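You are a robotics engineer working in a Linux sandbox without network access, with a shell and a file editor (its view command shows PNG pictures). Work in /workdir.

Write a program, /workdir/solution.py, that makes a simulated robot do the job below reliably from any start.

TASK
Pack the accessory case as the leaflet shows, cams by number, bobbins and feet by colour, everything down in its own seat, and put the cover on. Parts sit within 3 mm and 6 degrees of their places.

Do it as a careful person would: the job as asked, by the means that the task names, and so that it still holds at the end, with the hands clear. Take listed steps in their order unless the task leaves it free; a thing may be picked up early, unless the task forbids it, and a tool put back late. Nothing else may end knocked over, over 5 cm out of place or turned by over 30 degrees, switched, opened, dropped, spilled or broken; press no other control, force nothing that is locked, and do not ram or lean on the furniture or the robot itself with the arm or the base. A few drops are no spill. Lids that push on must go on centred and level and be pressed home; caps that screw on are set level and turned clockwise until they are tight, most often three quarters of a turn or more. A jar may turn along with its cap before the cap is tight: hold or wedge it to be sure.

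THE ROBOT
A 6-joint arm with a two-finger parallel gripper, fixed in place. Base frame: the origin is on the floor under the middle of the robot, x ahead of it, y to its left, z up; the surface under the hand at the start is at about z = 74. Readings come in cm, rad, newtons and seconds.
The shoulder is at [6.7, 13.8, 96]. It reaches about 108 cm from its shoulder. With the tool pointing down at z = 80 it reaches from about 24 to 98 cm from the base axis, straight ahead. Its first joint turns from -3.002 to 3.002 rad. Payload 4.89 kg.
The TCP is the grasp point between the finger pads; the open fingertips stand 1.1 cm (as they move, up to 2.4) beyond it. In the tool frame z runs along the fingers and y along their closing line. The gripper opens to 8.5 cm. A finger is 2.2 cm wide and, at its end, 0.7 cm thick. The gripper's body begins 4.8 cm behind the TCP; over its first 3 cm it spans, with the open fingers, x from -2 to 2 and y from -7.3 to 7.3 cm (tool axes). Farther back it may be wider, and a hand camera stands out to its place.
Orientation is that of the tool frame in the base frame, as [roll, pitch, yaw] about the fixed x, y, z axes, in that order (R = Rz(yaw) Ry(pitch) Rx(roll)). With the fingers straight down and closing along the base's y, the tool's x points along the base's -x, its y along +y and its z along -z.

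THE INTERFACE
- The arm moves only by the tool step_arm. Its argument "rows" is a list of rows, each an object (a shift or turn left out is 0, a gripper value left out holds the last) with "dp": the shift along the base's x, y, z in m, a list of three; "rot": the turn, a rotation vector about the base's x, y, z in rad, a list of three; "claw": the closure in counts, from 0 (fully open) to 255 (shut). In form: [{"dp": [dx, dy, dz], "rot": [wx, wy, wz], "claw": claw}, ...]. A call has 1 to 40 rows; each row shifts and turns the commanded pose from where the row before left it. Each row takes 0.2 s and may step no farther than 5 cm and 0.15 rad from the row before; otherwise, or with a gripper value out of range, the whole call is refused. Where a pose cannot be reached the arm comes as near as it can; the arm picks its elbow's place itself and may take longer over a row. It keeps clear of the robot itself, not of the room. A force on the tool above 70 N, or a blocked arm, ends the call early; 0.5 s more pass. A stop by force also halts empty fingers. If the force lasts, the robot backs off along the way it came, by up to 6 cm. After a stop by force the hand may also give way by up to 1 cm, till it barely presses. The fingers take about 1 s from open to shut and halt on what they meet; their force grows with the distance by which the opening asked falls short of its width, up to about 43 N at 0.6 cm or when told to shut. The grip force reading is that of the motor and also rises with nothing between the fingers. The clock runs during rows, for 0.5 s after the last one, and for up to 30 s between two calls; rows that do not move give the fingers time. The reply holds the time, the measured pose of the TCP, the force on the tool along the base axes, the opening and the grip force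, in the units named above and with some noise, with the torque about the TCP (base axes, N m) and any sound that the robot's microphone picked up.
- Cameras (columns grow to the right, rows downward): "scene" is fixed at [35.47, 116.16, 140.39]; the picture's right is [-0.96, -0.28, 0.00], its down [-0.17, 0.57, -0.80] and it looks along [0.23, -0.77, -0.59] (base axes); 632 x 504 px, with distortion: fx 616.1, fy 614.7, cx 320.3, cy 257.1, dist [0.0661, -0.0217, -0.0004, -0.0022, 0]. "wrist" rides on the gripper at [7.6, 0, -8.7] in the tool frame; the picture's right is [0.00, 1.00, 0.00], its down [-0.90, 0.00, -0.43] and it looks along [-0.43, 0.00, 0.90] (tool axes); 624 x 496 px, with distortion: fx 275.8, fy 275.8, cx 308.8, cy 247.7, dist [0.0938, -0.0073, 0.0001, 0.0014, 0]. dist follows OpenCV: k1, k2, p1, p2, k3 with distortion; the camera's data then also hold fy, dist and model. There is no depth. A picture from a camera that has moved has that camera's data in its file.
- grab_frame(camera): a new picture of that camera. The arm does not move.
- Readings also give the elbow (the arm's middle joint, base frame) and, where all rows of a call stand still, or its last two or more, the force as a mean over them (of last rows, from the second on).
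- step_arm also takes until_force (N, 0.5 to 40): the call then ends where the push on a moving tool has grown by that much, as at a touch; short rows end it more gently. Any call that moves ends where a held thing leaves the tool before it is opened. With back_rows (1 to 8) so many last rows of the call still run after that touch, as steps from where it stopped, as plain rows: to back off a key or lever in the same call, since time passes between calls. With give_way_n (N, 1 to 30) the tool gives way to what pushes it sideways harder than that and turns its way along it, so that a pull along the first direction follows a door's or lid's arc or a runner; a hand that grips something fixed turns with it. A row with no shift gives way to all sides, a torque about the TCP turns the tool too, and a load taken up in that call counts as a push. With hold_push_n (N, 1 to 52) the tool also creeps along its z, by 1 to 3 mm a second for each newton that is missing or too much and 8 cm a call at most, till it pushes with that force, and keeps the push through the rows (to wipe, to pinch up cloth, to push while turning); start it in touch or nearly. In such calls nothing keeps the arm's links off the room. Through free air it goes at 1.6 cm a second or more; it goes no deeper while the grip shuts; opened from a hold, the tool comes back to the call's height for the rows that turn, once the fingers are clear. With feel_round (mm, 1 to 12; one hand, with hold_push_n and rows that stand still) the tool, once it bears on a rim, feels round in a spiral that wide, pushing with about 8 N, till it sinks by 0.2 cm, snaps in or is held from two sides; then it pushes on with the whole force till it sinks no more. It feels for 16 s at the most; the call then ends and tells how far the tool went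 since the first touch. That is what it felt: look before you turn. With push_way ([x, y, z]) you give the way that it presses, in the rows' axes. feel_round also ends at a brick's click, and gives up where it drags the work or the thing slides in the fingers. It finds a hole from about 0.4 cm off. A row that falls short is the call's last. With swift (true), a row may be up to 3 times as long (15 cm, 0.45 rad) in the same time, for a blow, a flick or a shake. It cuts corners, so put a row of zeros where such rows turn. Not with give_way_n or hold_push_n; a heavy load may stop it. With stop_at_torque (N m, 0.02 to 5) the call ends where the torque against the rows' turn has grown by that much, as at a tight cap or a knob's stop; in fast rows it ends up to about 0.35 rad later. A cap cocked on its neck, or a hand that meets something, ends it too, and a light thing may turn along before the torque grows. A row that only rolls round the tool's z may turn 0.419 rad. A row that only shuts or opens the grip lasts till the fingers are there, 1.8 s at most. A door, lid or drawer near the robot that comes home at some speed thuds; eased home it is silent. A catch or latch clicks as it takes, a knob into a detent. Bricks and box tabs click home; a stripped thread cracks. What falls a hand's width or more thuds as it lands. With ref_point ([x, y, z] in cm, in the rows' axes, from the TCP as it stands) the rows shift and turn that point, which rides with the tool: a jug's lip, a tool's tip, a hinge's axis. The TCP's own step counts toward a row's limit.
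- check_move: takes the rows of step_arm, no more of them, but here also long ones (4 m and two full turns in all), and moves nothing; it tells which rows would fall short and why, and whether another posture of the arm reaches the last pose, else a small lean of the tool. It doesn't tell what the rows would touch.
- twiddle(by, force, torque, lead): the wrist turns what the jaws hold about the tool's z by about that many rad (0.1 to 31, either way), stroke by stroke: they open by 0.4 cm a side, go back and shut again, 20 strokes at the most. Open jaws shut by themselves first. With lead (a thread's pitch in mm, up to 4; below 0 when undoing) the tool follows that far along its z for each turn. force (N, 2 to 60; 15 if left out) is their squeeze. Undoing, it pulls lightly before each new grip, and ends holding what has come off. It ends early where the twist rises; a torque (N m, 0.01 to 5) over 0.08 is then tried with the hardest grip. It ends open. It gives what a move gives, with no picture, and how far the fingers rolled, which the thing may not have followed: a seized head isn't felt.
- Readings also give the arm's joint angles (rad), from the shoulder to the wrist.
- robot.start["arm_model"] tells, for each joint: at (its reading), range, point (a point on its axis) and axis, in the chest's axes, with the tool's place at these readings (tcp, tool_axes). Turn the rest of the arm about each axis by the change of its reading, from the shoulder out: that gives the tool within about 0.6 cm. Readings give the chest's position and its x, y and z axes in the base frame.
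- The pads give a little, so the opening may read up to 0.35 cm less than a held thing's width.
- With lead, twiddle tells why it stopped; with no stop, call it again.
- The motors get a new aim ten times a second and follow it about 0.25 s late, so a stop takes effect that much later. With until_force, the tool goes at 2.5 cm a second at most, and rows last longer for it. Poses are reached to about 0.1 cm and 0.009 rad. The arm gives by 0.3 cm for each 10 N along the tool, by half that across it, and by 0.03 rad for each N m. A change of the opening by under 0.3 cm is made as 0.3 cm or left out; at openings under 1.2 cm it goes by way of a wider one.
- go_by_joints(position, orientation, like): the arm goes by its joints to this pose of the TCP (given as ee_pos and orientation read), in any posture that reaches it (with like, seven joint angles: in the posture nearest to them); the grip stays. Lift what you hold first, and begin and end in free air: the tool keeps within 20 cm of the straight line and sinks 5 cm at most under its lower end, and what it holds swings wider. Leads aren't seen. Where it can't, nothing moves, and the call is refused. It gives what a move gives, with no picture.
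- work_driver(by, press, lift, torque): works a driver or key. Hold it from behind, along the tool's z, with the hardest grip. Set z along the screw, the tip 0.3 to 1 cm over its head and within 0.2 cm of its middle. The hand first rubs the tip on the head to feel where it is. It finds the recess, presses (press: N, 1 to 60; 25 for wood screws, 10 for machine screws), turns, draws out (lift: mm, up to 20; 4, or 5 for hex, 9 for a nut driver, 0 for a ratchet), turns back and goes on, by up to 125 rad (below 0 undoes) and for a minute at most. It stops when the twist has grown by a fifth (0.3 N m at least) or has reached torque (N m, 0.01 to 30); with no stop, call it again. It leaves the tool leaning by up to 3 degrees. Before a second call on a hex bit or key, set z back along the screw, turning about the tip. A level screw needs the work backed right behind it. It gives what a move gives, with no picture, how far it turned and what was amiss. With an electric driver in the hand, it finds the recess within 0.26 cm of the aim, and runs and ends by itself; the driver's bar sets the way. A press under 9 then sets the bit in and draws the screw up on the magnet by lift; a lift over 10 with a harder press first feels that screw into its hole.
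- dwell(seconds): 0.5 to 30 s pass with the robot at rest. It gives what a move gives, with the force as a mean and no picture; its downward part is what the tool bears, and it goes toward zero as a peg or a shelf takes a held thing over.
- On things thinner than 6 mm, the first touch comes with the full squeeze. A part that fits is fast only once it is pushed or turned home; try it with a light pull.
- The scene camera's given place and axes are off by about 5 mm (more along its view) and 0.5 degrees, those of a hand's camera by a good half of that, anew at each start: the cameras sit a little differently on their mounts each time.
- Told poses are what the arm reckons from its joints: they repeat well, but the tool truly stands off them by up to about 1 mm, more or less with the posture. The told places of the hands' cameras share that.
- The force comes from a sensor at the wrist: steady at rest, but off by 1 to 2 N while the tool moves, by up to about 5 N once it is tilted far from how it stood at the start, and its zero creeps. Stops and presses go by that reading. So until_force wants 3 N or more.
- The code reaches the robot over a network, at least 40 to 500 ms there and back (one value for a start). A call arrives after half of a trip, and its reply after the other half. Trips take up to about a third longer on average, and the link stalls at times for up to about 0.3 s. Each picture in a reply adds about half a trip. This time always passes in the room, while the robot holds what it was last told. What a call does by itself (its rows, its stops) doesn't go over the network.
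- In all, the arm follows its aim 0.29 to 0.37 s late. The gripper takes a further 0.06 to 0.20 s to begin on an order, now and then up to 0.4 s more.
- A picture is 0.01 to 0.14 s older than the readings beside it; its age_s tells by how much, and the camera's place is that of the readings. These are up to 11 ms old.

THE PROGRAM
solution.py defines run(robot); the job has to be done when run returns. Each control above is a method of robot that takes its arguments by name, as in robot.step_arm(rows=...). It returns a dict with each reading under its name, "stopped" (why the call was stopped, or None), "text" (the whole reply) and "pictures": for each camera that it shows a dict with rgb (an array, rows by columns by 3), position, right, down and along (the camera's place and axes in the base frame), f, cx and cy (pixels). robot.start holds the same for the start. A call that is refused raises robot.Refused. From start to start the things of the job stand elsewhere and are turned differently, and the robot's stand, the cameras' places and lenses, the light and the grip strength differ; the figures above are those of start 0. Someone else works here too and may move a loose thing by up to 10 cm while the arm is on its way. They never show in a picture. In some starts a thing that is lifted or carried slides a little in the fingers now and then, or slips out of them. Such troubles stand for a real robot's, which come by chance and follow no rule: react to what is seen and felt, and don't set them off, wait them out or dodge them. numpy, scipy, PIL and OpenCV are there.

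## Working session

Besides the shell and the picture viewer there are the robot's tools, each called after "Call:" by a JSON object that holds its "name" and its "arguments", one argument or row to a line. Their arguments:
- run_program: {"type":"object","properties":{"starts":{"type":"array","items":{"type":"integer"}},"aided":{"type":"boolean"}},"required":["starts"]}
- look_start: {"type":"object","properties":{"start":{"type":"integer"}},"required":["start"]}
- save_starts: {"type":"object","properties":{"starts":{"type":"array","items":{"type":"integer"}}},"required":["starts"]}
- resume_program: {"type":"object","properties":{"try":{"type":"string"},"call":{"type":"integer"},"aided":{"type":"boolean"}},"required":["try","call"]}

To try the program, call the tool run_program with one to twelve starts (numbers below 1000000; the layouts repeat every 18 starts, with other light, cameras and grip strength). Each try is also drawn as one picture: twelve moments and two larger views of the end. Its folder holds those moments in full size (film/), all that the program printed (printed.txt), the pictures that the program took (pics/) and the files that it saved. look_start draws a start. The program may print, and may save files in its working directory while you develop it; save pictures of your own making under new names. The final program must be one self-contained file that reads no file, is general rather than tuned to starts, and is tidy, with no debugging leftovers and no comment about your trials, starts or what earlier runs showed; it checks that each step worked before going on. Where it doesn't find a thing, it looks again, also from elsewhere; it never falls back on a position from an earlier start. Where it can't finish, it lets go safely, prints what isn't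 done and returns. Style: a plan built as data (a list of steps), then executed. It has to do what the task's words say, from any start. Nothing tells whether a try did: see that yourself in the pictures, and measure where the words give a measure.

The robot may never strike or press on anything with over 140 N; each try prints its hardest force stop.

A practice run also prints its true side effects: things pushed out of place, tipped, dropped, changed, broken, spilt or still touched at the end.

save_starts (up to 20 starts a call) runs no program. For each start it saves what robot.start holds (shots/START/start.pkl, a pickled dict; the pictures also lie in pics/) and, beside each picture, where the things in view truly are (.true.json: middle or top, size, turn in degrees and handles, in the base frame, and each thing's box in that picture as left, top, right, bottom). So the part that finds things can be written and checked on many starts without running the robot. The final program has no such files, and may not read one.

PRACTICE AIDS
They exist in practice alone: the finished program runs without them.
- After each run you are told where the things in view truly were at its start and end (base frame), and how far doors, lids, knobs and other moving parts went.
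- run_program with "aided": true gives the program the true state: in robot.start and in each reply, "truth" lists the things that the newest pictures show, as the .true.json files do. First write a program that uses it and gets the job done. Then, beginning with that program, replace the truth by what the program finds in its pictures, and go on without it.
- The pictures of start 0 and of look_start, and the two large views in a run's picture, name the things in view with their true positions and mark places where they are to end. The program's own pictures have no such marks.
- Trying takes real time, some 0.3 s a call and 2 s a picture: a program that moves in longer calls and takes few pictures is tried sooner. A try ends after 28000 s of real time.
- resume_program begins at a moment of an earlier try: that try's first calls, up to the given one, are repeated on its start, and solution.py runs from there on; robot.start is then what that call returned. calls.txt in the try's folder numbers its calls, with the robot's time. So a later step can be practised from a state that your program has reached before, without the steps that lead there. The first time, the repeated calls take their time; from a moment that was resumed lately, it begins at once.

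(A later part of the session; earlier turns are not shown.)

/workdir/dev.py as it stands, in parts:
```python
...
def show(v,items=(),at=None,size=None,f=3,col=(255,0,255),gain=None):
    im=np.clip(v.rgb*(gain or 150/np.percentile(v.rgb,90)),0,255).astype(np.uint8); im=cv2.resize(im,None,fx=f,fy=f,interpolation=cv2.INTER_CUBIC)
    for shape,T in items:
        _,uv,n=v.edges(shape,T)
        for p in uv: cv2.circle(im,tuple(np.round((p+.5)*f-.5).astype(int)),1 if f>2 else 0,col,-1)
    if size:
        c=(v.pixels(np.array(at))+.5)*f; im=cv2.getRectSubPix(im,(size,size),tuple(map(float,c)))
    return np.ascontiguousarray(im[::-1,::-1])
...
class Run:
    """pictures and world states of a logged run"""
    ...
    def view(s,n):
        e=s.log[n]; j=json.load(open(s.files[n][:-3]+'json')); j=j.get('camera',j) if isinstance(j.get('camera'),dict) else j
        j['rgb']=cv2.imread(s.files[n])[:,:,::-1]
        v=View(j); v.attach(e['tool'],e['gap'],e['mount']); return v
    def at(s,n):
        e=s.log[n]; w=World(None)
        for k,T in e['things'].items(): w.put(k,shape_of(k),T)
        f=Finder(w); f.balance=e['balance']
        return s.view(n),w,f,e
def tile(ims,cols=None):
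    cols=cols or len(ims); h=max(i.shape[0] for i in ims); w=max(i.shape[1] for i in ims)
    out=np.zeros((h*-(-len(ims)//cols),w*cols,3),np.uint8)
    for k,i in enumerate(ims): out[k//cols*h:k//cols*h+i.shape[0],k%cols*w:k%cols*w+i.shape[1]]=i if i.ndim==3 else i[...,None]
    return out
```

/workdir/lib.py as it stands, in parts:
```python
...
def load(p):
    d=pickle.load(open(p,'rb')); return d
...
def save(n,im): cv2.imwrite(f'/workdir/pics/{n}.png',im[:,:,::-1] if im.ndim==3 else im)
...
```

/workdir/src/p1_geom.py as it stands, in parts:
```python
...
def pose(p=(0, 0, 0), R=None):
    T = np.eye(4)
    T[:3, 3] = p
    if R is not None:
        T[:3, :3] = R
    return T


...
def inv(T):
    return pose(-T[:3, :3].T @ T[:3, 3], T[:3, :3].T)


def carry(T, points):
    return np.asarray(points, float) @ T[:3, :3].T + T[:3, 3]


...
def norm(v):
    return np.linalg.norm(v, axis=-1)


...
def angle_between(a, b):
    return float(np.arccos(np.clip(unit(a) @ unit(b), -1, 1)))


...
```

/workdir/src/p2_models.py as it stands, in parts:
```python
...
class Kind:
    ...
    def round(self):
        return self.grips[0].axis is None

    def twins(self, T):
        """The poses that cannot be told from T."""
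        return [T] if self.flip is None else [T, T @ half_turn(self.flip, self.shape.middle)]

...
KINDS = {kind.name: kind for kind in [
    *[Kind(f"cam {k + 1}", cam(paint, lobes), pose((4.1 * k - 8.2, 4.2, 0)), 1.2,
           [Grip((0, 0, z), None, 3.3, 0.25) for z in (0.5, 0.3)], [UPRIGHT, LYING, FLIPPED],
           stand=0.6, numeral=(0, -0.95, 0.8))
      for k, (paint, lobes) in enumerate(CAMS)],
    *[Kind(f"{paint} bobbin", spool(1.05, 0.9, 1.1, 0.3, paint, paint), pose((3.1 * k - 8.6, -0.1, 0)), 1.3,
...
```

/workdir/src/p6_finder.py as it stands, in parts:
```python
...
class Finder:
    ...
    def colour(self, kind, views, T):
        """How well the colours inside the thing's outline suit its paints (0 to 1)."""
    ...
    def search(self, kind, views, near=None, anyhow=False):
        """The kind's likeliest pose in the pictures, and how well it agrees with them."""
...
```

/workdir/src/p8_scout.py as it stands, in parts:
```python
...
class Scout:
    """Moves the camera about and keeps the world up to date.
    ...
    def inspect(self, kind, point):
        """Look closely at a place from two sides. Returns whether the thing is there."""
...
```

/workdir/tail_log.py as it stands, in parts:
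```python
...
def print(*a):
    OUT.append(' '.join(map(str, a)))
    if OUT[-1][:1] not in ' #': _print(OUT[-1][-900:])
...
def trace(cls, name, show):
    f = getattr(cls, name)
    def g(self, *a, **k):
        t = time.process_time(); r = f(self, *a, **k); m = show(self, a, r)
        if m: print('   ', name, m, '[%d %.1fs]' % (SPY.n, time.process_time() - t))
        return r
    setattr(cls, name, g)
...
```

```bash
cd /workdir && python - <<'E'
import pickle
L=pickle.load(open('/workdir/runs/025_start0/log.pkl','rb')); last=None
print({t['name'] for e in L[:200] for t in e['truth']})
for e in L:
    c=[t for t in e['truth'] if t['name']=='accessory case base']
    T=e['things'].get('tray')
    if T is not None and (last is None or abs(T[:3,3]-last).max()>0.5): print(e['n'],T[:3,3].round(2),c and c[0]); last=T[:3,3]
E
W=160 ./sec 025_start0 '# pack reel t2717' '# pack cam 1' | head -40
```

```text
{'race brush', 'needle tube', 'glide foot', 'oiler', 'stitch cam', 'waxed thread reel', 'wound bobbin', 'zigzag foot', 'roller foot'}
2 [64.36 39.42 76.8 ] []
1261 [69.39 29.45 76.91] []
1288 [68.73 29.82 76.91] []
1428 [68.09 29.22 76.91] []
1627 [67.47 28.94 76.91] []
2104 [66.3  28.82 76.91] []
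2373 [66.82 28.96 76.91] []
2570 [66.23 28.26 76.91] []
2786 [66.55 28.8  76.91] []
3021 [65.94 29.01 76.91] []
3197 [65.68 28.44 76.91] []
3282 [66.2  28.6  76.91] []
3446 [65.63 28.75 76.91] []
3499 [66.64 28.66 76.91] []
3657 [65.92 28.82 76.91] []
3904 [66.63 29.29 76.91] []
4039 [65.51 29.34 76.91] []
4087 [66.02 29.2  76.91] []
4245 [65.5  29.5  76.91] []
4328 [66.07 29.52 76.91] []
4336 [66.07 30.1  76.91] []
4448 [66.03 29.51 76.91] []
4724 [66.42 30.03 76.91] []
4829 [66.48 30.67 76.91] []
4948 [66.43 30.06 76.91] []
# pack reel t2717 [1162]
    search reel 0.00   [1162 0.0s]
    inspect reel [69.89 35.75 76.31] False TRUE [65.6, 35.9, 78.6] y-162 t98 [1162 3.7s]
    search reel 0.36 [65.69 36.01 78.38] yaw 15.9 tilt 90  [1180 0.7s]
    search reel 0.47 [65.57 35.86 78.9 ] yaw -165.3 tilt 81 anyhow [1180 1.0s]
    gauge reel 0.81 off [-2.96  0.98  1.66] [-68.12  52.06 -60.2 ] [1180 0.1s]
    inspect reel [65.65 35.96 78.38] [65.57 35.86 78.9 ] yaw -165.3 tilt 81 VAGUE TRUE [65.6, 35.9, 78.6] y-162 t98 [1180 1.9s]
    plan reel onto board ROUGH open 5.26 w 4.3 grip [0.   0.7  1.88] lean 41/20 skew 0 [1180 1.9s]
      call 1186 1 {} t2793 [66.06 34.53 80.75] F [-1.5  0.4  1.9] M [-0.08 -0.64 -0.15] gap 3.97 42.4 stopped in row 1: the held thing left the tool; the comman
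    fingers asked 1.94 gap 3.97 force 42 F [-1.5  0.4  1.9] [1186 0.0s]
    search reel 0.00   [1199 0.4s]
    search reel 0.00  anyhow [1199 0.8s]
    inspect reel [76.97 16.12 77.87] False VAGUE TRUE [86.0, 27.8, 76.6] y0 t90 [1199 1.4s]
    search reel 0.17 [70.73 37.28 79.01] yaw -0.0 tilt 0  [1215 0.5s]
    search reel 0.19 [64.05 31.59 82.86] yaw -1.1 tilt 43 anyhow [1215 2.1s]
    inspect reel [67.27 37.82 79.01] False VAGUE TRUE [86.0, 27.8, 76.6] y0 t90 [1215 2.7s]
    search reel 0.23 [71.64 37.71 77.41] yaw 0.0 tilt 0  [1219 1.3s]
    search reel 0.33 [72.41 37.86 77.48] yaw 89.8 tilt 21 anyhow [1219 2.1s]
    inspect reel [72.62 34.28 76.78] False VAGUE TRUE [86.0, 27.8, 76.6] y0 t90 [1219 3.5s]
    search reel 0.18 [69.99 29.63 78.38] yaw 17.9 tilt 90  [1225 1.3s]
    search reel 0.22 [64.03 23.28 80.33] yaw 135.3 tilt 30 anyhow [1225 2.1s]
    inspect reel [64.47 25.46 76.78] False VAGUE TRUE [86.0, 27.8, 76.6] y0 t90 [1225 3.5s]
    search reel 0.16 [67.44 30.34 78.38] yaw 62.5 tilt 90  [1247 0.7s]
    search reel 0.17 [67.81 30.15 81.73] yaw -117.0 tilt 42 anyhow [1247 1.0s]
    inspect reel [63.97 34.47 79.01] False VAGUE TRUE [86.0, 27.8, 76.6] y0 t90 [1247 1.8s]
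    search reel 0.19 [65.87 20.19 77.41] yaw -0.0 tilt 0  [1251 1.3s]
    search reel 0.25 [65.1  20.82 80.33] yaw 44.1 tilt 16 anyhow [1251 2.1s]
    inspect reel [68.86 19.87 77.41] False VAGUE TRUE [86.0, 27.8, 76.6] y0 t90 [1251 3.4s]
    took reel 253 s
    big tray 0.09 n2802 moved [ 0.05 -0.12 -0.  ] 0.31 [1257]
    big tray 0.51 n1224 moved [ 0.19 -0.08  0.  ] -1.08 [1259]
    track cam 1 0.59 moved [-0.12  0.28] 0.7 [1259 0.0s]
    gauge cam 1 0.85 off [-0.38 -0.17  0.2 ] [-1.07 -3.48 -0.87] [1259 0.1s]
    confirm cam 1 False [1259 0.2s]
    track cam 2 0.50 moved [0.   0.14] 0.5 [1259 0.0s]
    gauge cam 2 0.85 off [-0.43 -0.2   0.43] [-1.69 -3.45 -1.17] [1259 0.1s]
    confirm cam 2 False [1259 0.2s]
    track cam 3 0.49 moved [0.12 0.06] 1.3 [1259 0.0s]
    gauge cam 3 0.81 off [-0.41 -0.14  0.65] [-0.91 -3.22  1.86] [1259 0.1s]
    confirm cam 3 False [1259 0.2s]
```

```bash
cd /workdir && grep -E 'call (118[3-9]|119[0-3]) ' runs/025_start0/steps.txt | cut -c1-150; cat > t_v.py <<'E'
exec(open('/workdir/dev.py').read())
cases=[('025_start0',620,'grey foot'),('025_start0',828,'white foot'),('025_start0',1180,'reel')]
def case(run,n,name,size=400,f=5):
    r=Run(run); ns=[m for m in r.log if m<=n][-2:]; nxt=[m for m in r.log if m>n]
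    T=r.log[nxt[0]]['things'][name] if nxt else r.log[ns[-1]]['things'][name]
    k=KINDS[name]
    return [show(r.view(m),[(k.shape,T)],at=carry(T,k.shape.middle),size=size,f=f) for m in ns]
if __name__=='__main__':
    import re
    for s in (11,16,2):
        L=open(f'runs/025_start{s}/trace.txt').read().split('\n')
        for i,l in enumerate(L):
            if 'no grip fits' in l and 'Could' in l:
                m=[x for x in L[:i] if 'inspect' in x][-1]; print(s,m); cases.append((f'025_start{s}',int(re.search(r'\[(\d+) [\d.]+s\]',m).group(1)),l.split('the ')[1].split(':')[0]))
    print(cases)
    lib.save('cases',tile([im for c in cases for im in case(*c,size=330,f=4)],4))
E
python t_v.py
```

```text
      call 1184 2 {} t2787 [66.19 34.67 83.8 ] F [-1.6  0.1  0.1] M [-0.04 -0.22 -0.07] gap 5.25 0.0 None 
      call 1185 12 {'until_force': 6} t2790 [66.21 34.63 80.46] F [-0.5 -1.   2.6] M [-0.04 -0.32 -0.14] gap 5.25 0.7 None 
      call 1186 1 {} t2793 [66.06 34.53 80.75] F [-1.5  0.4  1.9] M [-0.08 -0.64 -0.15] gap 3.97 42.4 stopped in row 1: the held thing left the tool; 
      call 1187 6 {'until_force': 12} t2795 [66.12 34.52 81.58] F [-1.9 -2.7 -4.2] M [-0.16 -0.78 -0.11] gap 3.76 42.5 None 
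      call 1188 14 {} t2799 [78.93 16.04 87.19] F [-0.8 -0.3  0.3] M [ 0.   -0.1   0.05] gap 1.95 0.0 None 
      call 1189 1 {} t2800 [78.93 16.06 87.21] F [-0.9  0.   0.3] M [-0.06 -0.14  0.06] gap 1.95 0.0 None 
      call 1190 2 {} t2801 [78.86 16.37 86.92] F [-0.8 -0.5  0.4] M [ 0.03 -0.14  0.02] gap 1.95 0.1 None 
      call 1191 18 {'until_force': 4} t2806 [78.79 16.36 79.91] F [-0.7 -0.5  0.3] M [ 0.03 -0.12  0.03] gap 1.95 0.1 None 
      call 1192 1 {} t2808 [78.79 16.36 79.92] F [-0.6 -0.5  0.3] M [ 0.02 -0.1   0.04] gap 5.17 0.0 None 
      call 1193 8 {'until_force': 12} t2810 [78.85 16.33 81.43] F [-1.1 -0.4 -0.5] M [ 0.02 -0.17  0.03] gap 5.17 0.0 None 
11     inspect white foot [70.1  26.15 79.46] [70.29 26.44 77.5 ] yaw 82.5 tilt 96 TRUE [70.1, 26.4, 77.7] y-174 t90 [803 3.9s]
16     inspect brass foot [60.2  29.97 76.26] [58.38 30.99 75.68] yaw 89.9 tilt 135 TRUE [58.4, 31.1, 75.7] y91 t135 [920 2.1s]
2     inspect brass foot [52.05 29.93 76.23] [53.65 30.14 77.74] yaw 62.4 tilt 102 TRUE [53.6, 30.1, 77.8] y90 t101 [633 14.3s]
2     inspect white foot [56.58 33.85 77.47] [56.3  33.7  77.41] yaw 92.5 tilt 100 TRUE [56.3, 33.8, 77.7] y174 t90 [684 4.2s]
2     inspect needle tube [57.04 22.72 77.56] [58.95 24.11 77.55] yaw 77.6 tilt 90 TRUE [57.1, 22.7, 77.5] y-4 t90 [854 2.3s]
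[('025_start0', 620, 'grey foot'), ('025_start0', 828, 'white foot'), ('025_start0', 1180, 'reel'), ('025_start11', 803, 'white foot'), ('025_start16', 920, 'brass foot'), ('025_start2', 633, 'brass foot'), ('025_start2', 684, 'white foot'), ('025_start2', 854, 'needle tube')]
```

View /workdir/pics/cases.png

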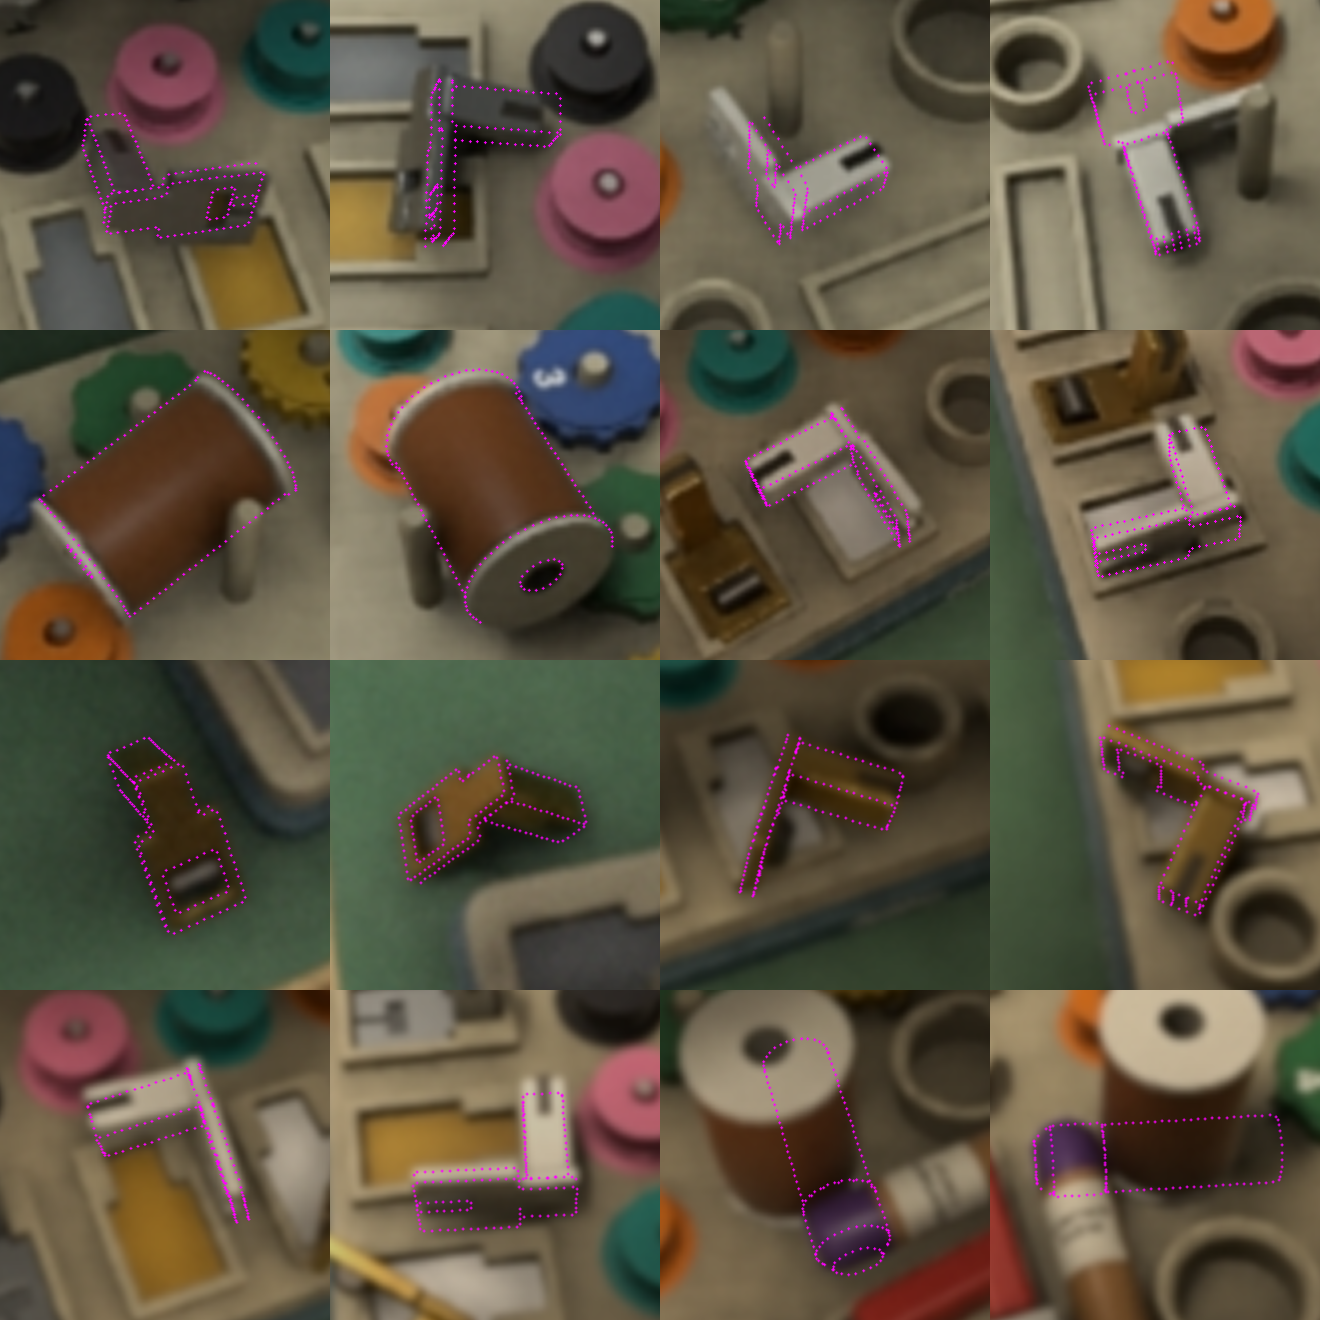

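```bash
cd /workdir && for a in "11 black pink" "11 needle oiler" "16 orange grey" "16 grey brass" "16 reel needle" "16 needle oiler" "0 reel needle"; do set -- $a; echo "== $a"; W=135 ./sec 025_start$1 "# pack $2" "# pack $3" | grep -E '^#|DROP|inspect|Could' | awk '/^#/{n++} n==1' | head -9; done
```

```text
== 11 black pink
# pack black bobbin t1001 [393]
    DROPPED black bobbin at [74.11 31.13 85.84] [403]
    inspect black bobbin [73.32 26.66 76.33] False TRUE [68.0, 7.5, 76.2] y-90 t0 [410 0.4s]
    inspect black bobbin [37.   11.48 75.16] False TRUE [68.0, 7.5, 76.2] y-90 t0 [450 0.4s]
Could not pack the black bobbin: it is not to be found
== 11 needle oiler
# pack needle tube t2415 [944]
    DROPPED needle tube at [71.35 21.34 88.45] [954]
    inspect needle tube [74.12 17.91 76.33] False TRUE [91.7, -1.9, 77.7] y34 t0 [956 6.3s]
    inspect needle tube [75.31 21.57 77.66] False TRUE [75.1, 21.5, 78.0] y85 t104 [969 6.0s]
    inspect needle tube [75.22 21.44 77.66] False TRUE [75.1, 21.5, 78.0] y85 t104 [985 5.8s]
    inspect needle tube [75.85 18.95 77.66] False TRUE [75.1, 21.5, 78.0] y85 t104 [985 6.0s]
    inspect needle tube [99.98  1.29 74.86] False TRUE [75.1, 21.5, 78.0] y85 t104 [989 2.1s]
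Could not pack the needle tube: it is not to be found
== 16 orange grey
# pack orange bobbin t1712 [765]
    DROPPED orange bobbin at [64.13 17.82 85.76] [775]
    inspect orange bobbin [64.25 11.76 76.26] False TRUE [64.2, 18.0, 77.3] y-93 t0 [782 0.4s]
Could not pack the orange bobbin: it is not to be found
== 16 grey brass
# pack grey foot t1826 [818]
    DROPPED grey foot at [60.79 27.19 85.11] [828]
    inspect grey foot [55.86 30.43 76.26] False TRUE [59.7, 24.6, 77.7] y-1 t90 [835 0.9s]
    inspect grey foot [59.9  26.49 77.16] False TRUE [59.7, 24.6, 77.7] y-1 t90 [843 2.0s]
    inspect grey foot [27.61 44.35 74.7 ] False TRUE [59.7, 24.6, 77.7] y-1 t90 [847 0.9s]
    inspect grey foot [59.65 24.69 77.5 ] False TRUE [59.7, 24.6, 77.7] y-1 t90 [861 2.0s]
    inspect grey foot [96.71 -4.85 75.53] False TRUE [59.7, 24.6, 77.7] y-1 t90 [867 2.1s]
    inspect grey foot [88.05 -4.55 75.26] False TRUE [59.7, 24.6, 77.7] y-1 t90 [871 4.0s]
    inspect grey foot [92.45 -4.02 74.7 ] False TRUE [59.7, 24.6, 77.7] y-1 t90 [895 4.0s]
== 16 reel needle
# pack reel t2582 [1137]
    DROPPED reel at [64.29 14.09 86.17] [1147]
    inspect reel [68.86 10.16 76.26] False TRUE [77.3, 3.0, 77.3] y82 t0 [1149 4.1s]
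    inspect reel [89.3  -4.41 75.53] False TRUE [85.7, 14.7, 76.7] y-179 t90 [1166 1.8s]
    inspect reel [89.21 -3.74 75.53] False TRUE [85.7, 14.7, 76.7] y-179 t90 [1170 4.7s]
    inspect reel [90.94 -3.57 75.53] False TRUE [85.7, 14.7, 76.7] y-179 t90 [1192 3.2s]
Could not pack the reel: it is not to be found
== 16 needle oiler
# pack needle tube t2716 [1192]
    DROPPED needle tube at [60.19 15.73 86.88] [1202]
    inspect needle tube [60.74 11.43 76.26] False TRUE [64.5, -16.5, 77.7] y-162 t0 [1204 5.5s]
    inspect needle tube [61.86 10.21 77.58] False TRUE [62.0, 10.4, 77.5] y178 t90 [1217 5.4s]
    inspect needle tube [ 78.35 -15.65  75.98] False TRUE [62.0, 10.4, 77.5] y178 t90 [1221 1.5s]
    inspect needle tube [61.86 10.18 77.58] False TRUE [62.0, 10.4, 77.5] y178 t90 [1239 5.5s]
    inspect needle tube [ 77.63 -16.09  77.76] False TRUE [62.0, 10.4, 77.5] y178 t90 [1243 1.3s]
Could not pack the needle tube: it is not to be found
== 0 reel needle
# pack reel t2134 [930]
    DROPPED reel at [64.   34.91 86.16] [940]
    inspect reel [69.89 35.75 76.31] False TRUE [78.3, 36.9, 77.3] y149 t0 [942 4.2s]
    inspect reel [65.62 35.96 78.38] False TRUE [65.5, 35.9, 78.6] y-159 t99 [961 1.9s]
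    inspect reel [65.57 36.16 78.71] False TRUE [65.5, 35.9, 78.6] y-159 t99 [965 2.0s]
    inspect reel [65.57 36.16 78.72] False TRUE [65.5, 35.9, 78.6] y-159 t99 [969 1.9s]
    inspect reel [65.62 36.1  78.7 ] False TRUE [65.5, 35.9, 78.6] y-159 t99 [993 1.9s]
    inspect reel [65.86 36.12 78.38] False TRUE [65.5, 35.9, 78.6] y-159 t99 [997 2.0s]
    inspect reel [63.56 36.77 78.38] False TRUE [65.5, 35.9, 78.6] y-159 t99 [1001 4.7s]
```

```bash
cd /workdir && cat src/p3_vision.py | sed -n 1,200p
```

```text
# --------------------------------------------------------------------------------------- pictures

class View:
    """One picture. A picture of the hand camera also holds the tool's pose and the fingers' opening."""

    def __init__(self, picture):
        self.rgb = cv2.GaussianBlur(np.asarray(picture["rgb"], np.float32), (0, 0), 0.6)
        self.focal = np.array([picture["f"], picture.get("fy", picture["f"])], float)
        self.centre = np.array([picture["cx"], picture["cy"]], float)
        self.dist = np.array(picture.get("dist", np.zeros(5)), float)
        axes = np.c_[picture["right"], picture["down"], picture["along"]]
        self.camera = pose(picture["position"], turn(rotvec(axes)))
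        self.tool, self.gap = None, OPEN_GAP
        self.tones = self.unusual = None
        self.masks = {}

    def attach(self, tool, gap, mount):
        self.tool, self.gap, self.camera = tool, gap, tool @ mount

    def lens(self, points):
        """Pixels of points that are given in the camera's frame."""
        depth = np.maximum(points[..., 2], 0.5)
        x, y = np.clip(points[..., 0] / depth, -2, 2), np.clip(points[..., 1] / depth, -2, 2)
        k1, k2, p1, p2, k3 = self.dist
        r2 = x * x + y * y
        gain = 1 + r2 * (k1 + r2 * (k2 + r2 * k3))
        return np.stack([x * gain + 2 * p1 * x * y + p2 * (r2 + 2 * x * x),
                         y * gain + 2 * p2 * x * y + p1 * (r2 + 2 * y * y)], -1) * self.focal + self.centre

    def pixels(self, points):
        return self.lens(carry(inv(self.camera), points))

    def ray(self, uv):
        matrix = np.array([[self.focal[0], 0, self.centre[0]], [0, self.focal[1], self.centre[1]], [0, 0, 1]])
        x, y = cv2.undistortPoints(np.array([[uv]], float), matrix, self.dist)[0, 0]
        return unit(self.camera[:3, :3] @ (x, y, 1))

    def shade(self, image, points, value):
        """Paint what the convex hull of some points covers in the picture."""
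        points = carry(inv(self.camera), points)
        points = points[points[:, 2] > 1]
        if len(points) > 2:
            fill(image, self.lens(points), value)

    def area(self, T, a, b, zs):
        """Which pixels show a flat box with the half sides a and b."""
        mask = np.zeros(self.rgb.shape[:2], np.uint8)
        for x, y, _ in corners(np.arange(-2, 2) * a / 2, np.arange(-4, 4) * b / 4, (0,)):
            self.shade(mask, carry(T, corners((x, x + a / 2), (y, y + b / 4), zs)), 1)
        return mask > 0

    def inside(self, uv, border=4):
        return ((uv > border) & (uv < np.array(self.rgb.shape[1::-1]) - 1 - border)).all(-1)

    def sample(self, uv, image=None):
        uv = np.asarray(uv, np.float32)
        image = self.rgb if image is None else image
        if not uv.size:
            return np.zeros(uv.shape[:-1] + image.shape[2:], np.float32)
        grid = uv.reshape(len(uv), -1, 2)
        out = cv2.remap(image, grid, None, cv2.INTER_LINEAR, borderMode=cv2.BORDER_REPLICATE)
        return out.reshape(uv.shape[:-1] + image.shape[2:])

    def sees(self, points, others=()):
        """Which points lie in the picture, not hidden by the hand or by the (shape, pose) pairs given."""
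        seen = self.inside(self.pixels(points))
        screens = [(shape, T, 0.08) for shape, T in others]
        if self.tool is not None:
            screens.append((hand_shape(self.gap, False), self.tool, 0.06))
        for shape, T, grow in screens:
            back = inv(T)
            seen[seen] = ~shape.hides(carry(back, points[seen]), carry(back, self.camera[:3, 3]), grow)
        return seen

    def edges(self, shape, T, others=()):
        """A shape's visible edge points in its own frame, with their pixels and normals in the picture."""
        points, tangents = shape.edges(carry(inv(T), self.camera[:3, 3]))
        seen = self.sees(carry(T, points), others)
        points, tangents = points[seen], tangents[seen]
        uv = self.pixels(carry(T, points))
        along = self.pixels(carry(T, points + 0.05 * tangents)) - uv
        long = norm(along) > 0.3 * np.median(norm(along)) if len(along) else np.zeros(0, bool)
        return points[long], uv[long], unit(along[long])[:, ::-1] * (1, -1)

    def nearest_edges(self, uv, normals, reach):
        """How far along each normal the likeliest edge lies (px), and how clear it is (0 to 1)."""
        steps = np.arange(-np.ceil(reach) - 1.5, np.ceil(reach) + 1.6, 0.5)
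        line = uv[:, None] + steps[:, None] * normals[:, None]
        side = (normals[:, ::-1] * (1, -1))[:, None]
        profile = sum(self.sample(line + s * side) for s in (-1, 0, 1)) / 3
        slope = norm(profile[:, 2:] - profile[:, :-2]) / (norm(profile).mean(1, keepdims=True) + 30)
        before, here, after = slope[:, :-2], slope[:, 1:-1], slope[:, 2:]
        steps = steps[2:-2]
        clear = np.where((here >= before) & (here > after), here ** 2 / (here ** 2 + 0.035 ** 2), 0)
        best = (clear * here ** 0.3 * np.exp(-(steps / reach) ** 2)).argmax(1)
        before, here, after, clear = (a[np.arange(len(best)), best] for a in (before, here, after, clear))
        peak = np.clip(0.25 * (before - after) / np.minimum(before - 2 * here + after, -1e-9), -0.25, 0.25)
        return steps[best] + peak, clear


@dataclass
class Sighting:
    """A shape in a view; place(x) gives the camera's pose and the shape's for the unknowns x."""
    view: View
    shape: Shape
    place: callable
    others: list = ()


def fit_edges(sightings, spread, reaches, x=None):
    """Find the unknowns, each about zero with the spread given, that lay the shapes on the pictures' edges.

    Returns them, the share of the edge points that found an edge, and the number of those points.
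    """
    spread = np.asarray(spread, float)
    x = np.zeros(len(spread)) if x is None else np.array(x, float)
    share, count = 0.0, 0
    for reach in reaches:
        slopes, misses, weights = [], [], []
        for s in sightings:
            camera, T = s.place(x)
            here = inv(camera) @ T
            points, uv, normals = s.view.edges(s.shape, s.view.camera @ here, s.others)
            miss, clear = s.view.nearest_edges(uv, normals, reach)
            slope = np.zeros((len(uv), len(x)))
            for i, step in enumerate(np.eye(len(x)) * 1e-4):
                camera, T = s.place(x + step)
                there = inv(camera) @ T
                if not np.array_equal(here, there):
                    slope[:, i] = ((s.view.lens(carry(there, points)) - uv) * normals).sum(1) / 1e-4
            slopes.append(slope)
            misses.append(miss)
            weights.append(clear)
        slope, miss, clear = np.vstack(slopes), np.concatenate(misses), np.concatenate(weights)
        step = np.zeros(len(x))
        for _ in range(5):
            weight = 0.5 * clear / (1 + ((miss - slope @ step) / (0.4 * reach)) ** 2) ** 2
            step = np.linalg.solve(slope.T * weight @ slope + np.diag(spread ** -2),
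                                   slope.T * weight @ miss - x / spread ** 2)
        x = x + step
        count = len(miss)
        share = float((clear * np.exp(-((miss - slope @ step) / 1.3) ** 2)).sum() / max(count, 1))
    return x, share, count


def tones(rgb):
    """Two hues and a brightness, which a colour cast or a shadow only shifts."""
    r, g, b = np.moveaxis(np.log(np.asarray(rgb, np.float32) + 12), -1, 0)
    return np.stack([r - g, b - g, 0.2 * (r + g + b)], -1)


def fill(image, outline, value):
    """Paint the convex hull of some pixels."""
    hull = cv2.convexHull((np.clip(outline, -4000, 4000) * 16).round().astype(np.int32))
    cv2.fillConvexPoly(image, hull, value, cv2.LINE_8, 4)


def find_from_above(views, shape, height, top, ground, middle, cell, headings, others=()):
    """Match a big thing's look from above against the pictures; height is its frame's, top its face's in that frame.

    Returns how well the best place fits (up to 1), and the pose there.
    """
    steps = np.arange(-75, 75, cell)
    grid = np.stack(np.broadcast_arrays(middle[0] + steps, middle[1] + steps[:, None], height + top), -1)
    total, count = np.zeros(grid.shape, np.float32), np.zeros(grid.shape[:2], np.float32)
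    for view in views:
        seen = view.sees(grid.reshape(-1, 3), others).reshape(count.shape)
        weight = seen * norm(grid - view.camera[:3, 3]) ** -6 * 1e12
        total += weight[..., None] * tones(view.sample(view.pixels(grid)))
        count += weight
    known = count > 0
    if not known.any():
        return 0.0, None
    plan = np.where(known[..., None], total / (count[..., None] + 1e-9), 0).astype(np.float32)
    plan[~known] = plan[known].mean(0)
    plan += np.random.default_rng(0).normal(0, 0.03, plan.shape).astype(np.float32)
    best = (0.0, None)
    for yaw in headings:
        T = pose(R=turn(Z * yaw))
        half = np.ceil((abs(carry(T, shape.vertices)).max(0)[:2] + 2) / cell).astype(int)
        look = np.zeros((*(2 * half[::-1] + 1), 3), np.float32) + tones(PAINTS[ground])
        for solid in sorted(shape.solids, key=lambda solid: solid.points[:, 2].max()):
            fill(look, carry(T, solid.points)[:, :2] / cell + half, tones(PAINTS[solid.paint]).tolist())
        fit = cv2.matchTemplate(plan, cv2.GaussianBlur(look, (0, 0), 1), cv2.TM_CCOEFF_NORMED)
        _, score, _, corner = cv2.minMaxLoc(fit)
        if score > best[0]:
            best = (score, shifted(T, grid[corner[1] + half[1], corner[0] + half[0]] - Z * top))
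    return best


def fit_big(shape, T, views, others, near=False, level=True):
    """Fit a big thing from a rough pose or a near one. Returns its pose, the share of its edges found, and their number."""
    if not views:
        return T, 0.0, 0
    spread = np.array([1, 1, FIXED, FIXED, FIXED, 0.1] if level else [1, 1, 1, 0.15, 0.15, 0.1]) * (0.3 if near else 1)
    reaches = (6, 4, 3, 2, 1.5) if near else (14, 10, 6, 4, 3, 2) if level else (20, 16, 14, 10, 8, 6, 4, 3, 2)
    x, share, count = fit_edges([Sighting(view, shape, lambda x, view=view: (view.camera, T @ twist(x)), others)
                                 for view in views], spread, reaches)
    return T @ twist(x), share, count
```

```bash
cd /workdir && cat > t_cases.py <<'E'
"""collects the close looks of logged runs: cases.pkl"""
exec(open('/workdir/dev.py').read())
import re
LABEL={'grey foot': 'zigzag foot', 'brass foot': 'roller foot', 'white foot': 'glide foot', 'brush': 'race brush', 'reel': 'waxed thread reel', 'oiler': 'oiler', 'needle tube': 'needle tube'}
cases=[]
for d in sorted(glob.glob('runs/02[3-9]_*')+glob.glob('runs/03*')):
    if not os.path.exists(d+'/log.pkl'): continue
    name=os.path.basename(d); log={e['n']:e for e in pickle.load(open(d+'/log.pkl','rb'))}; ns=sorted(log); last=0
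    for l in open(d+'/trace.txt'):
        m=re.match(r'    inspect (.+?) \[([^\]]+)\] (False)?.*TRUE \[([^\]]+)\] y(-?\d+) t(\d+) \[(\d+) ',l)
        if not m: continue
        n=int(m.group(7)); point=np.array(m.group(2).split(),float)
        if name=='025_start0' and n>1185: break
        vs=[k for k in ns if last<k<=n][-2:]; last=n
        vs=[k for k in vs if abs(norm((log[k]['tool']@log[k]['mount'])[:3,3]-point)-np.array([22,28,36])).min()<.4 and log[k]['gap']>8]
        if not vs: continue
        kind=m.group(1); label=LABEL.get(kind,'stitch cam' if 'cam' in kind else 'wound bobbin')
        e=log[vs[-1]]; known=[carry(T,KINDS[k].shape.middle) for k,T in e['things'].items() if k in KINDS and k!=kind]
        tr=[t for k in vs for t in log[k]['truth'] if t['name']==label and (kind in LABEL or min([norm(np.array(t['centre'])-p) for p in known])>1)]
        tr=min(tr,key=lambda t:norm(np.array(t['centre'])-point)) if tr else None
        tray=e['things']['tray']; on=tr is not None and (abs(carry(inv(tray),np.array(tr['centre'])))[:2]<(11.5,7.5)).all()
        cases.append(dict(run=name,ns=vs,kind=kind,point=point,truth=tr,on=on,near=tr is not None and norm((np.array(tr['centre'])-point)[:2])<4,found=not m.group(3)))
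pickle.dump(cases,open('cases.pkl','wb'))
from collections import Counter
print(len(cases),Counter((c['near'],bool(c['on']),c['found'],len(c['ns'])) for c in cases))
E
python t_cases.py
```

```text
331 Counter({(np.True_, False, True, 2): 176, (np.True_, True, True, 2): 55, (np.False_, False, False, 2): 36, (np.False_, True, False, 2): 36, (np.True_, True, False, 2): 15, (np.False_, True, True, 2): 5, (np.True_, True, False, 1): 4, (np.False_, False, True, 2): 3, (np.True_, False, False, 2): 1})
```

```bash
cd /workdir && cat > t_bench.py <<'E'
exec(open('/workdir/dev.py').read())
import types
from multiprocessing import Pool
cases=pickle.load(open('cases.pkl','rb'))
for i,c in enumerate(cases): c['i']=i
RUNS={}
def setup(c):
    if c['run'] not in RUNS: RUNS.clear(); RUNS[c['run']]=Run(c['run'])
    r=RUNS[c['run']]; v,w,f,e=r.at(c['ns'][-1]); views=[r.view(n) for n in c['ns']]
    s=Scout.__new__(Scout); s.world,s.finder,s.doubts,s.vague,s.load=w,f,dict(e['doubts']),set(),None
    s.doubts.setdefault(c['kind'],None); s.look_at=lambda *a,**k:views
    return s,views
def one(c):
    s,views=setup(c); k=KINDS[c['kind']]; t=time.process_time(); scores=[]
    _r=s.finder.refine
    def refine(*a): r=_r(*a); scores.append(r[1]); return r
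    s.finder.refine=refine
    ok=s.inspect(k,c['point']); T=s.world.pose(k.name) if ok else None
    err=tilt=np.nan
    if ok and c['truth']:
        err=norm(carry(T,k.shape.middle)-c['truth']['centre']); tilt=min(abs(np.degrees(angle_between(tw[:3,2],Z))-c['truth']['tilt']) for tw in k.twins(T))
    return dict(i=c['i'],ok=ok,err=err,tilt=tilt,score=max(scores+[0]),vague=k.name in s.vague,t=time.process_time()-t,T=T)
def bench(sel,quiet=False):
    with Pool(2) as p: R=p.map(one,sel,chunksize=4)
    good=0
    for c,r in zip(sel,R):
        right=r['ok'] and r['err']<.45 and r['tilt']<15; fine=right if c['near'] else right or not r['ok']; good+=fine
        if not fine or not quiet: print('%3d %-11s %4d %-13s near%d on%d v%d ok%d score %.2f err %.2f tilt %3.0f (%s) %s %.0fs'%(c['i'],c['run'][1:].replace('start',''),c['ns'][-1],c['kind'],c['near'],c['on'],len(c['ns']),r['ok'],r['score'],r['err'],r['tilt'],c['truth'] and round(c['truth']['tilt']),'V'*r['vague'],r['t']))
    print('good',good,'of',len(sel),'time %.0f'%sum(r['t'] for r in R))
    pos=[r['score'] for c,r in zip(sel,R) if c['near'] and r['score']]; neg=[r['score'] for c,r in zip(sel,R) if not c['near'] and not r['err']<.45]
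    print('pos',np.percentile(pos,[0,10,25,50]) if pos else '','neg',np.sort(neg)[-8:])
    return R
if __name__=='__main__':
    if sys.argv[1]=='on': sel=[c for c in cases if c['near'] and c['on']]
    elif sys.argv[1]=='off': sel=[c for c in cases if c['near'] and not c['on']][::int(sys.argv[2])]
    elif sys.argv[1]=='neg': sel=[c for c in cases if not c['near']]
    else: sel=[cases[int(i)] for i in sys.argv[1:]]
    pickle.dump(bench(sel,not sys.argv[1].isdigit()),open('bench.pkl','wb'))
E
export OMP_NUM_THREADS=1 OPENBLAS_NUM_THREADS=1; time python t_bench.py on; time python t_bench.py neg
```

```text
 39 23_5         918 reel          near1 on1 v2 ok0 score 0.41 err nan tilt nan (79)  2s
 40 23_5         922 reel          near1 on1 v2 ok0 score 0.41 err nan tilt nan (79)  2s
 86 23_9         523 orange bobbin near1 on1 v2 ok0 score 0.00 err nan tilt nan (92)  0s
 88 23_9         545 orange bobbin near1 on1 v2 ok1 score 0.38 err 0.51 tilt   3 (92)  1s
142 25_0         250 cam 4         near1 on1 v2 ok0 score 0.29 err nan tilt nan (0)  1s
158 25_0         620 grey foot     near1 on1 v2 ok1 score 0.47 err 0.48 tilt  16 (118)  2s
164 25_0         828 white foot    near1 on1 v2 ok1 score 0.46 err 1.46 tilt   7 (99)  2s
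167 25_0         961 reel          near1 on1 v2 ok0 score 0.36 err nan tilt nan (99)  2s
168 25_0         965 reel          near1 on1 v2 ok0 score 0.37 err nan tilt nan (99)  2s
169 25_0         969 reel          near1 on1 v2 ok0 score 0.37 err nan tilt nan (99)  2s
170 25_0         993 reel          near1 on1 v2 ok0 score 0.36 err nan tilt nan (99)  2s
171 25_0         997 reel          near1 on1 v2 ok0 score 0.34 err nan tilt nan (99)  2s
172 25_0        1001 reel          near1 on1 v2 ok0 score 0.41 err nan tilt nan (99)  4s
216 25_11        789 white foot    near1 on1 v2 ok1 score 0.52 err 1.77 tilt  24 (90)  3s
255 25_16        843 grey foot     near1 on1 v2 ok0 score 0.35 err nan tilt nan (90)  2s
257 25_16        861 grey foot     near1 on1 v2 ok0 score 0.37 err nan tilt nan (90)  2s
272 25_16       1217 needle tube   near1 on1 v1 ok0 score 0.00 err nan tilt nan (90)  0s
284 25_16       1455 needle tube   near1 on1 v1 ok1 score 0.42 err 1.19 tilt   0 (90)  0s
289 25_16       1538 needle tube   near1 on1 v1 ok0 score 0.00 err nan tilt nan (90)  0s
299 25_2         218 cam 4         near1 on1 v2 ok0 score 0.23 err nan tilt nan (22)  2s
300 25_2         234 cam 4         near1 on1 v2 ok0 score 0.23 err nan tilt nan (22)  2s
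325 25_2         830 needle tube   near1 on1 v2 ok0 score 0.33 err nan tilt nan (90)  3s
327 25_2         854 needle tube   near1 on1 v2 ok1 score 0.38 err 2.33 tilt   0 (90)  2s
good 51 of 74 time 143
pos [0.23 0.36 0.41 0.54] neg []
173 25_0        1018 needle tube   near0 on1 v2 ok1 score 0.46 err 0.45 tilt   8 (71) V 2s
good 79 of 80 time 136
pos  neg [0.31 0.31 0.32 0.34 0.35 0.36 0.37 0.46]
real	1m19.534s
user	2m26.162s
sys	0m0.514s

real	1m15.659s
user	2m20.085s
sys	0m0.552s
```

```bash
cd /workdir && cat > t_show.py <<'E'
exec(open('/workdir/t_bench.py').read().split("if __name__")[0])
def pic(c):
    s,views=setup(c); k=KINDS[c['kind']]; rec=[]
    _a=s.finder.agreement
    def agreement(kind,vs,T,share):
        r=_a(kind,vs,T,share); rec.append((r,share,s.finder.colour(kind,vs,T),T)); return r
    s.finder.agreement=agreement
    s.inspect(k,c['point']); at=np.array(c['truth']['centre']); items=[]
    if rec:
        b=max(rec,key=lambda r:r[0]); n=min(rec,key=lambda r:norm(carry(r[3],k.shape.middle)-at)); items=[(k.shape,b[3])]
        print(c['i'],c['kind'],'best %.2f share %.2f colour %.2f err %.2f'%(*b[:3],norm(carry(b[3],k.shape.middle)-at)),'| nearest %.2f share %.2f colour %.2f err %.2f'%(*n[:3],norm(carry(n[3],k.shape.middle)-at)))
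    ims=[show(v,items,at=at,size=260,f=3) for v in (views*2)[:2]]
    cv2.putText(ims[0],str(c['i']),(3,18),0,.6,(255,255,0),2)
    return ims
with Pool(2) as p: ims=p.map(pic,[cases[int(i)] for i in sys.argv[1:]])
lib.save('cases',tile([i for a in ims for i in a],6))
E
export OMP_NUM_THREADS=1 OPENBLAS_NUM_THREADS=1; python t_show.py 39 86 88 142 167 216 255 257 272 284 299 325 158 164 327
```

```text
39 reel best 0.46 share 0.74 colour 0.45 err 0.21 | nearest 0.46 share 0.74 colour 0.45 err 0.21
167 reel best 0.39 share 0.65 colour 0.45 err 0.51 | nearest 0.36 share 0.61 colour 0.44 err 0.31
216 white foot best 0.60 share 0.67 colour 0.98 err 0.60 | nearest 0.29 share 0.66 colour 0.95 err 0.12
158 grey foot best 0.52 share 0.61 colour 0.94 err 0.46 | nearest 0.52 share 0.61 colour 0.94 err 0.46
164 white foot best 0.52 share 0.60 colour 0.98 err 0.31 | nearest 0.31 share 0.69 colour 0.98 err 0.14
327 needle tube best 0.38 share 0.54 colour 0.66 err 2.32 | nearest 0.30 share 0.55 colour 0.42 err 0.08
88 orange bobbin best 0.38 share 0.46 colour 0.97 err 0.80 | nearest 0.37 share 0.46 colour 0.97 err 0.60
142 cam 4 best 0.32 share 0.46 colour 0.72 err 1.28 | nearest 0.22 share 0.36 colour 0.66 err 1.15
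255 grey foot best 0.39 share 0.51 colour 0.83 err 0.62 | nearest 0.20 share 0.35 colour 0.57 err 0.28
257 grey foot best 0.37 share 0.48 colour 0.87 err 0.22 | nearest 0.37 share 0.48 colour 0.87 err 0.22
284 needle tube best 0.42 share 0.55 colour 0.76 err 1.19 | nearest 0.42 share 0.55 colour 0.76 err 1.19
299 cam 4 best 0.26 share 0.38 colour 0.75 err 0.10 | nearest 0.22 share 0.33 colour 0.76 err 0.07
325 needle tube best 0.37 share 0.49 colour 0.82 err 2.65 | nearest 0.30 share 0.53 colour 0.44 err 0.13
```

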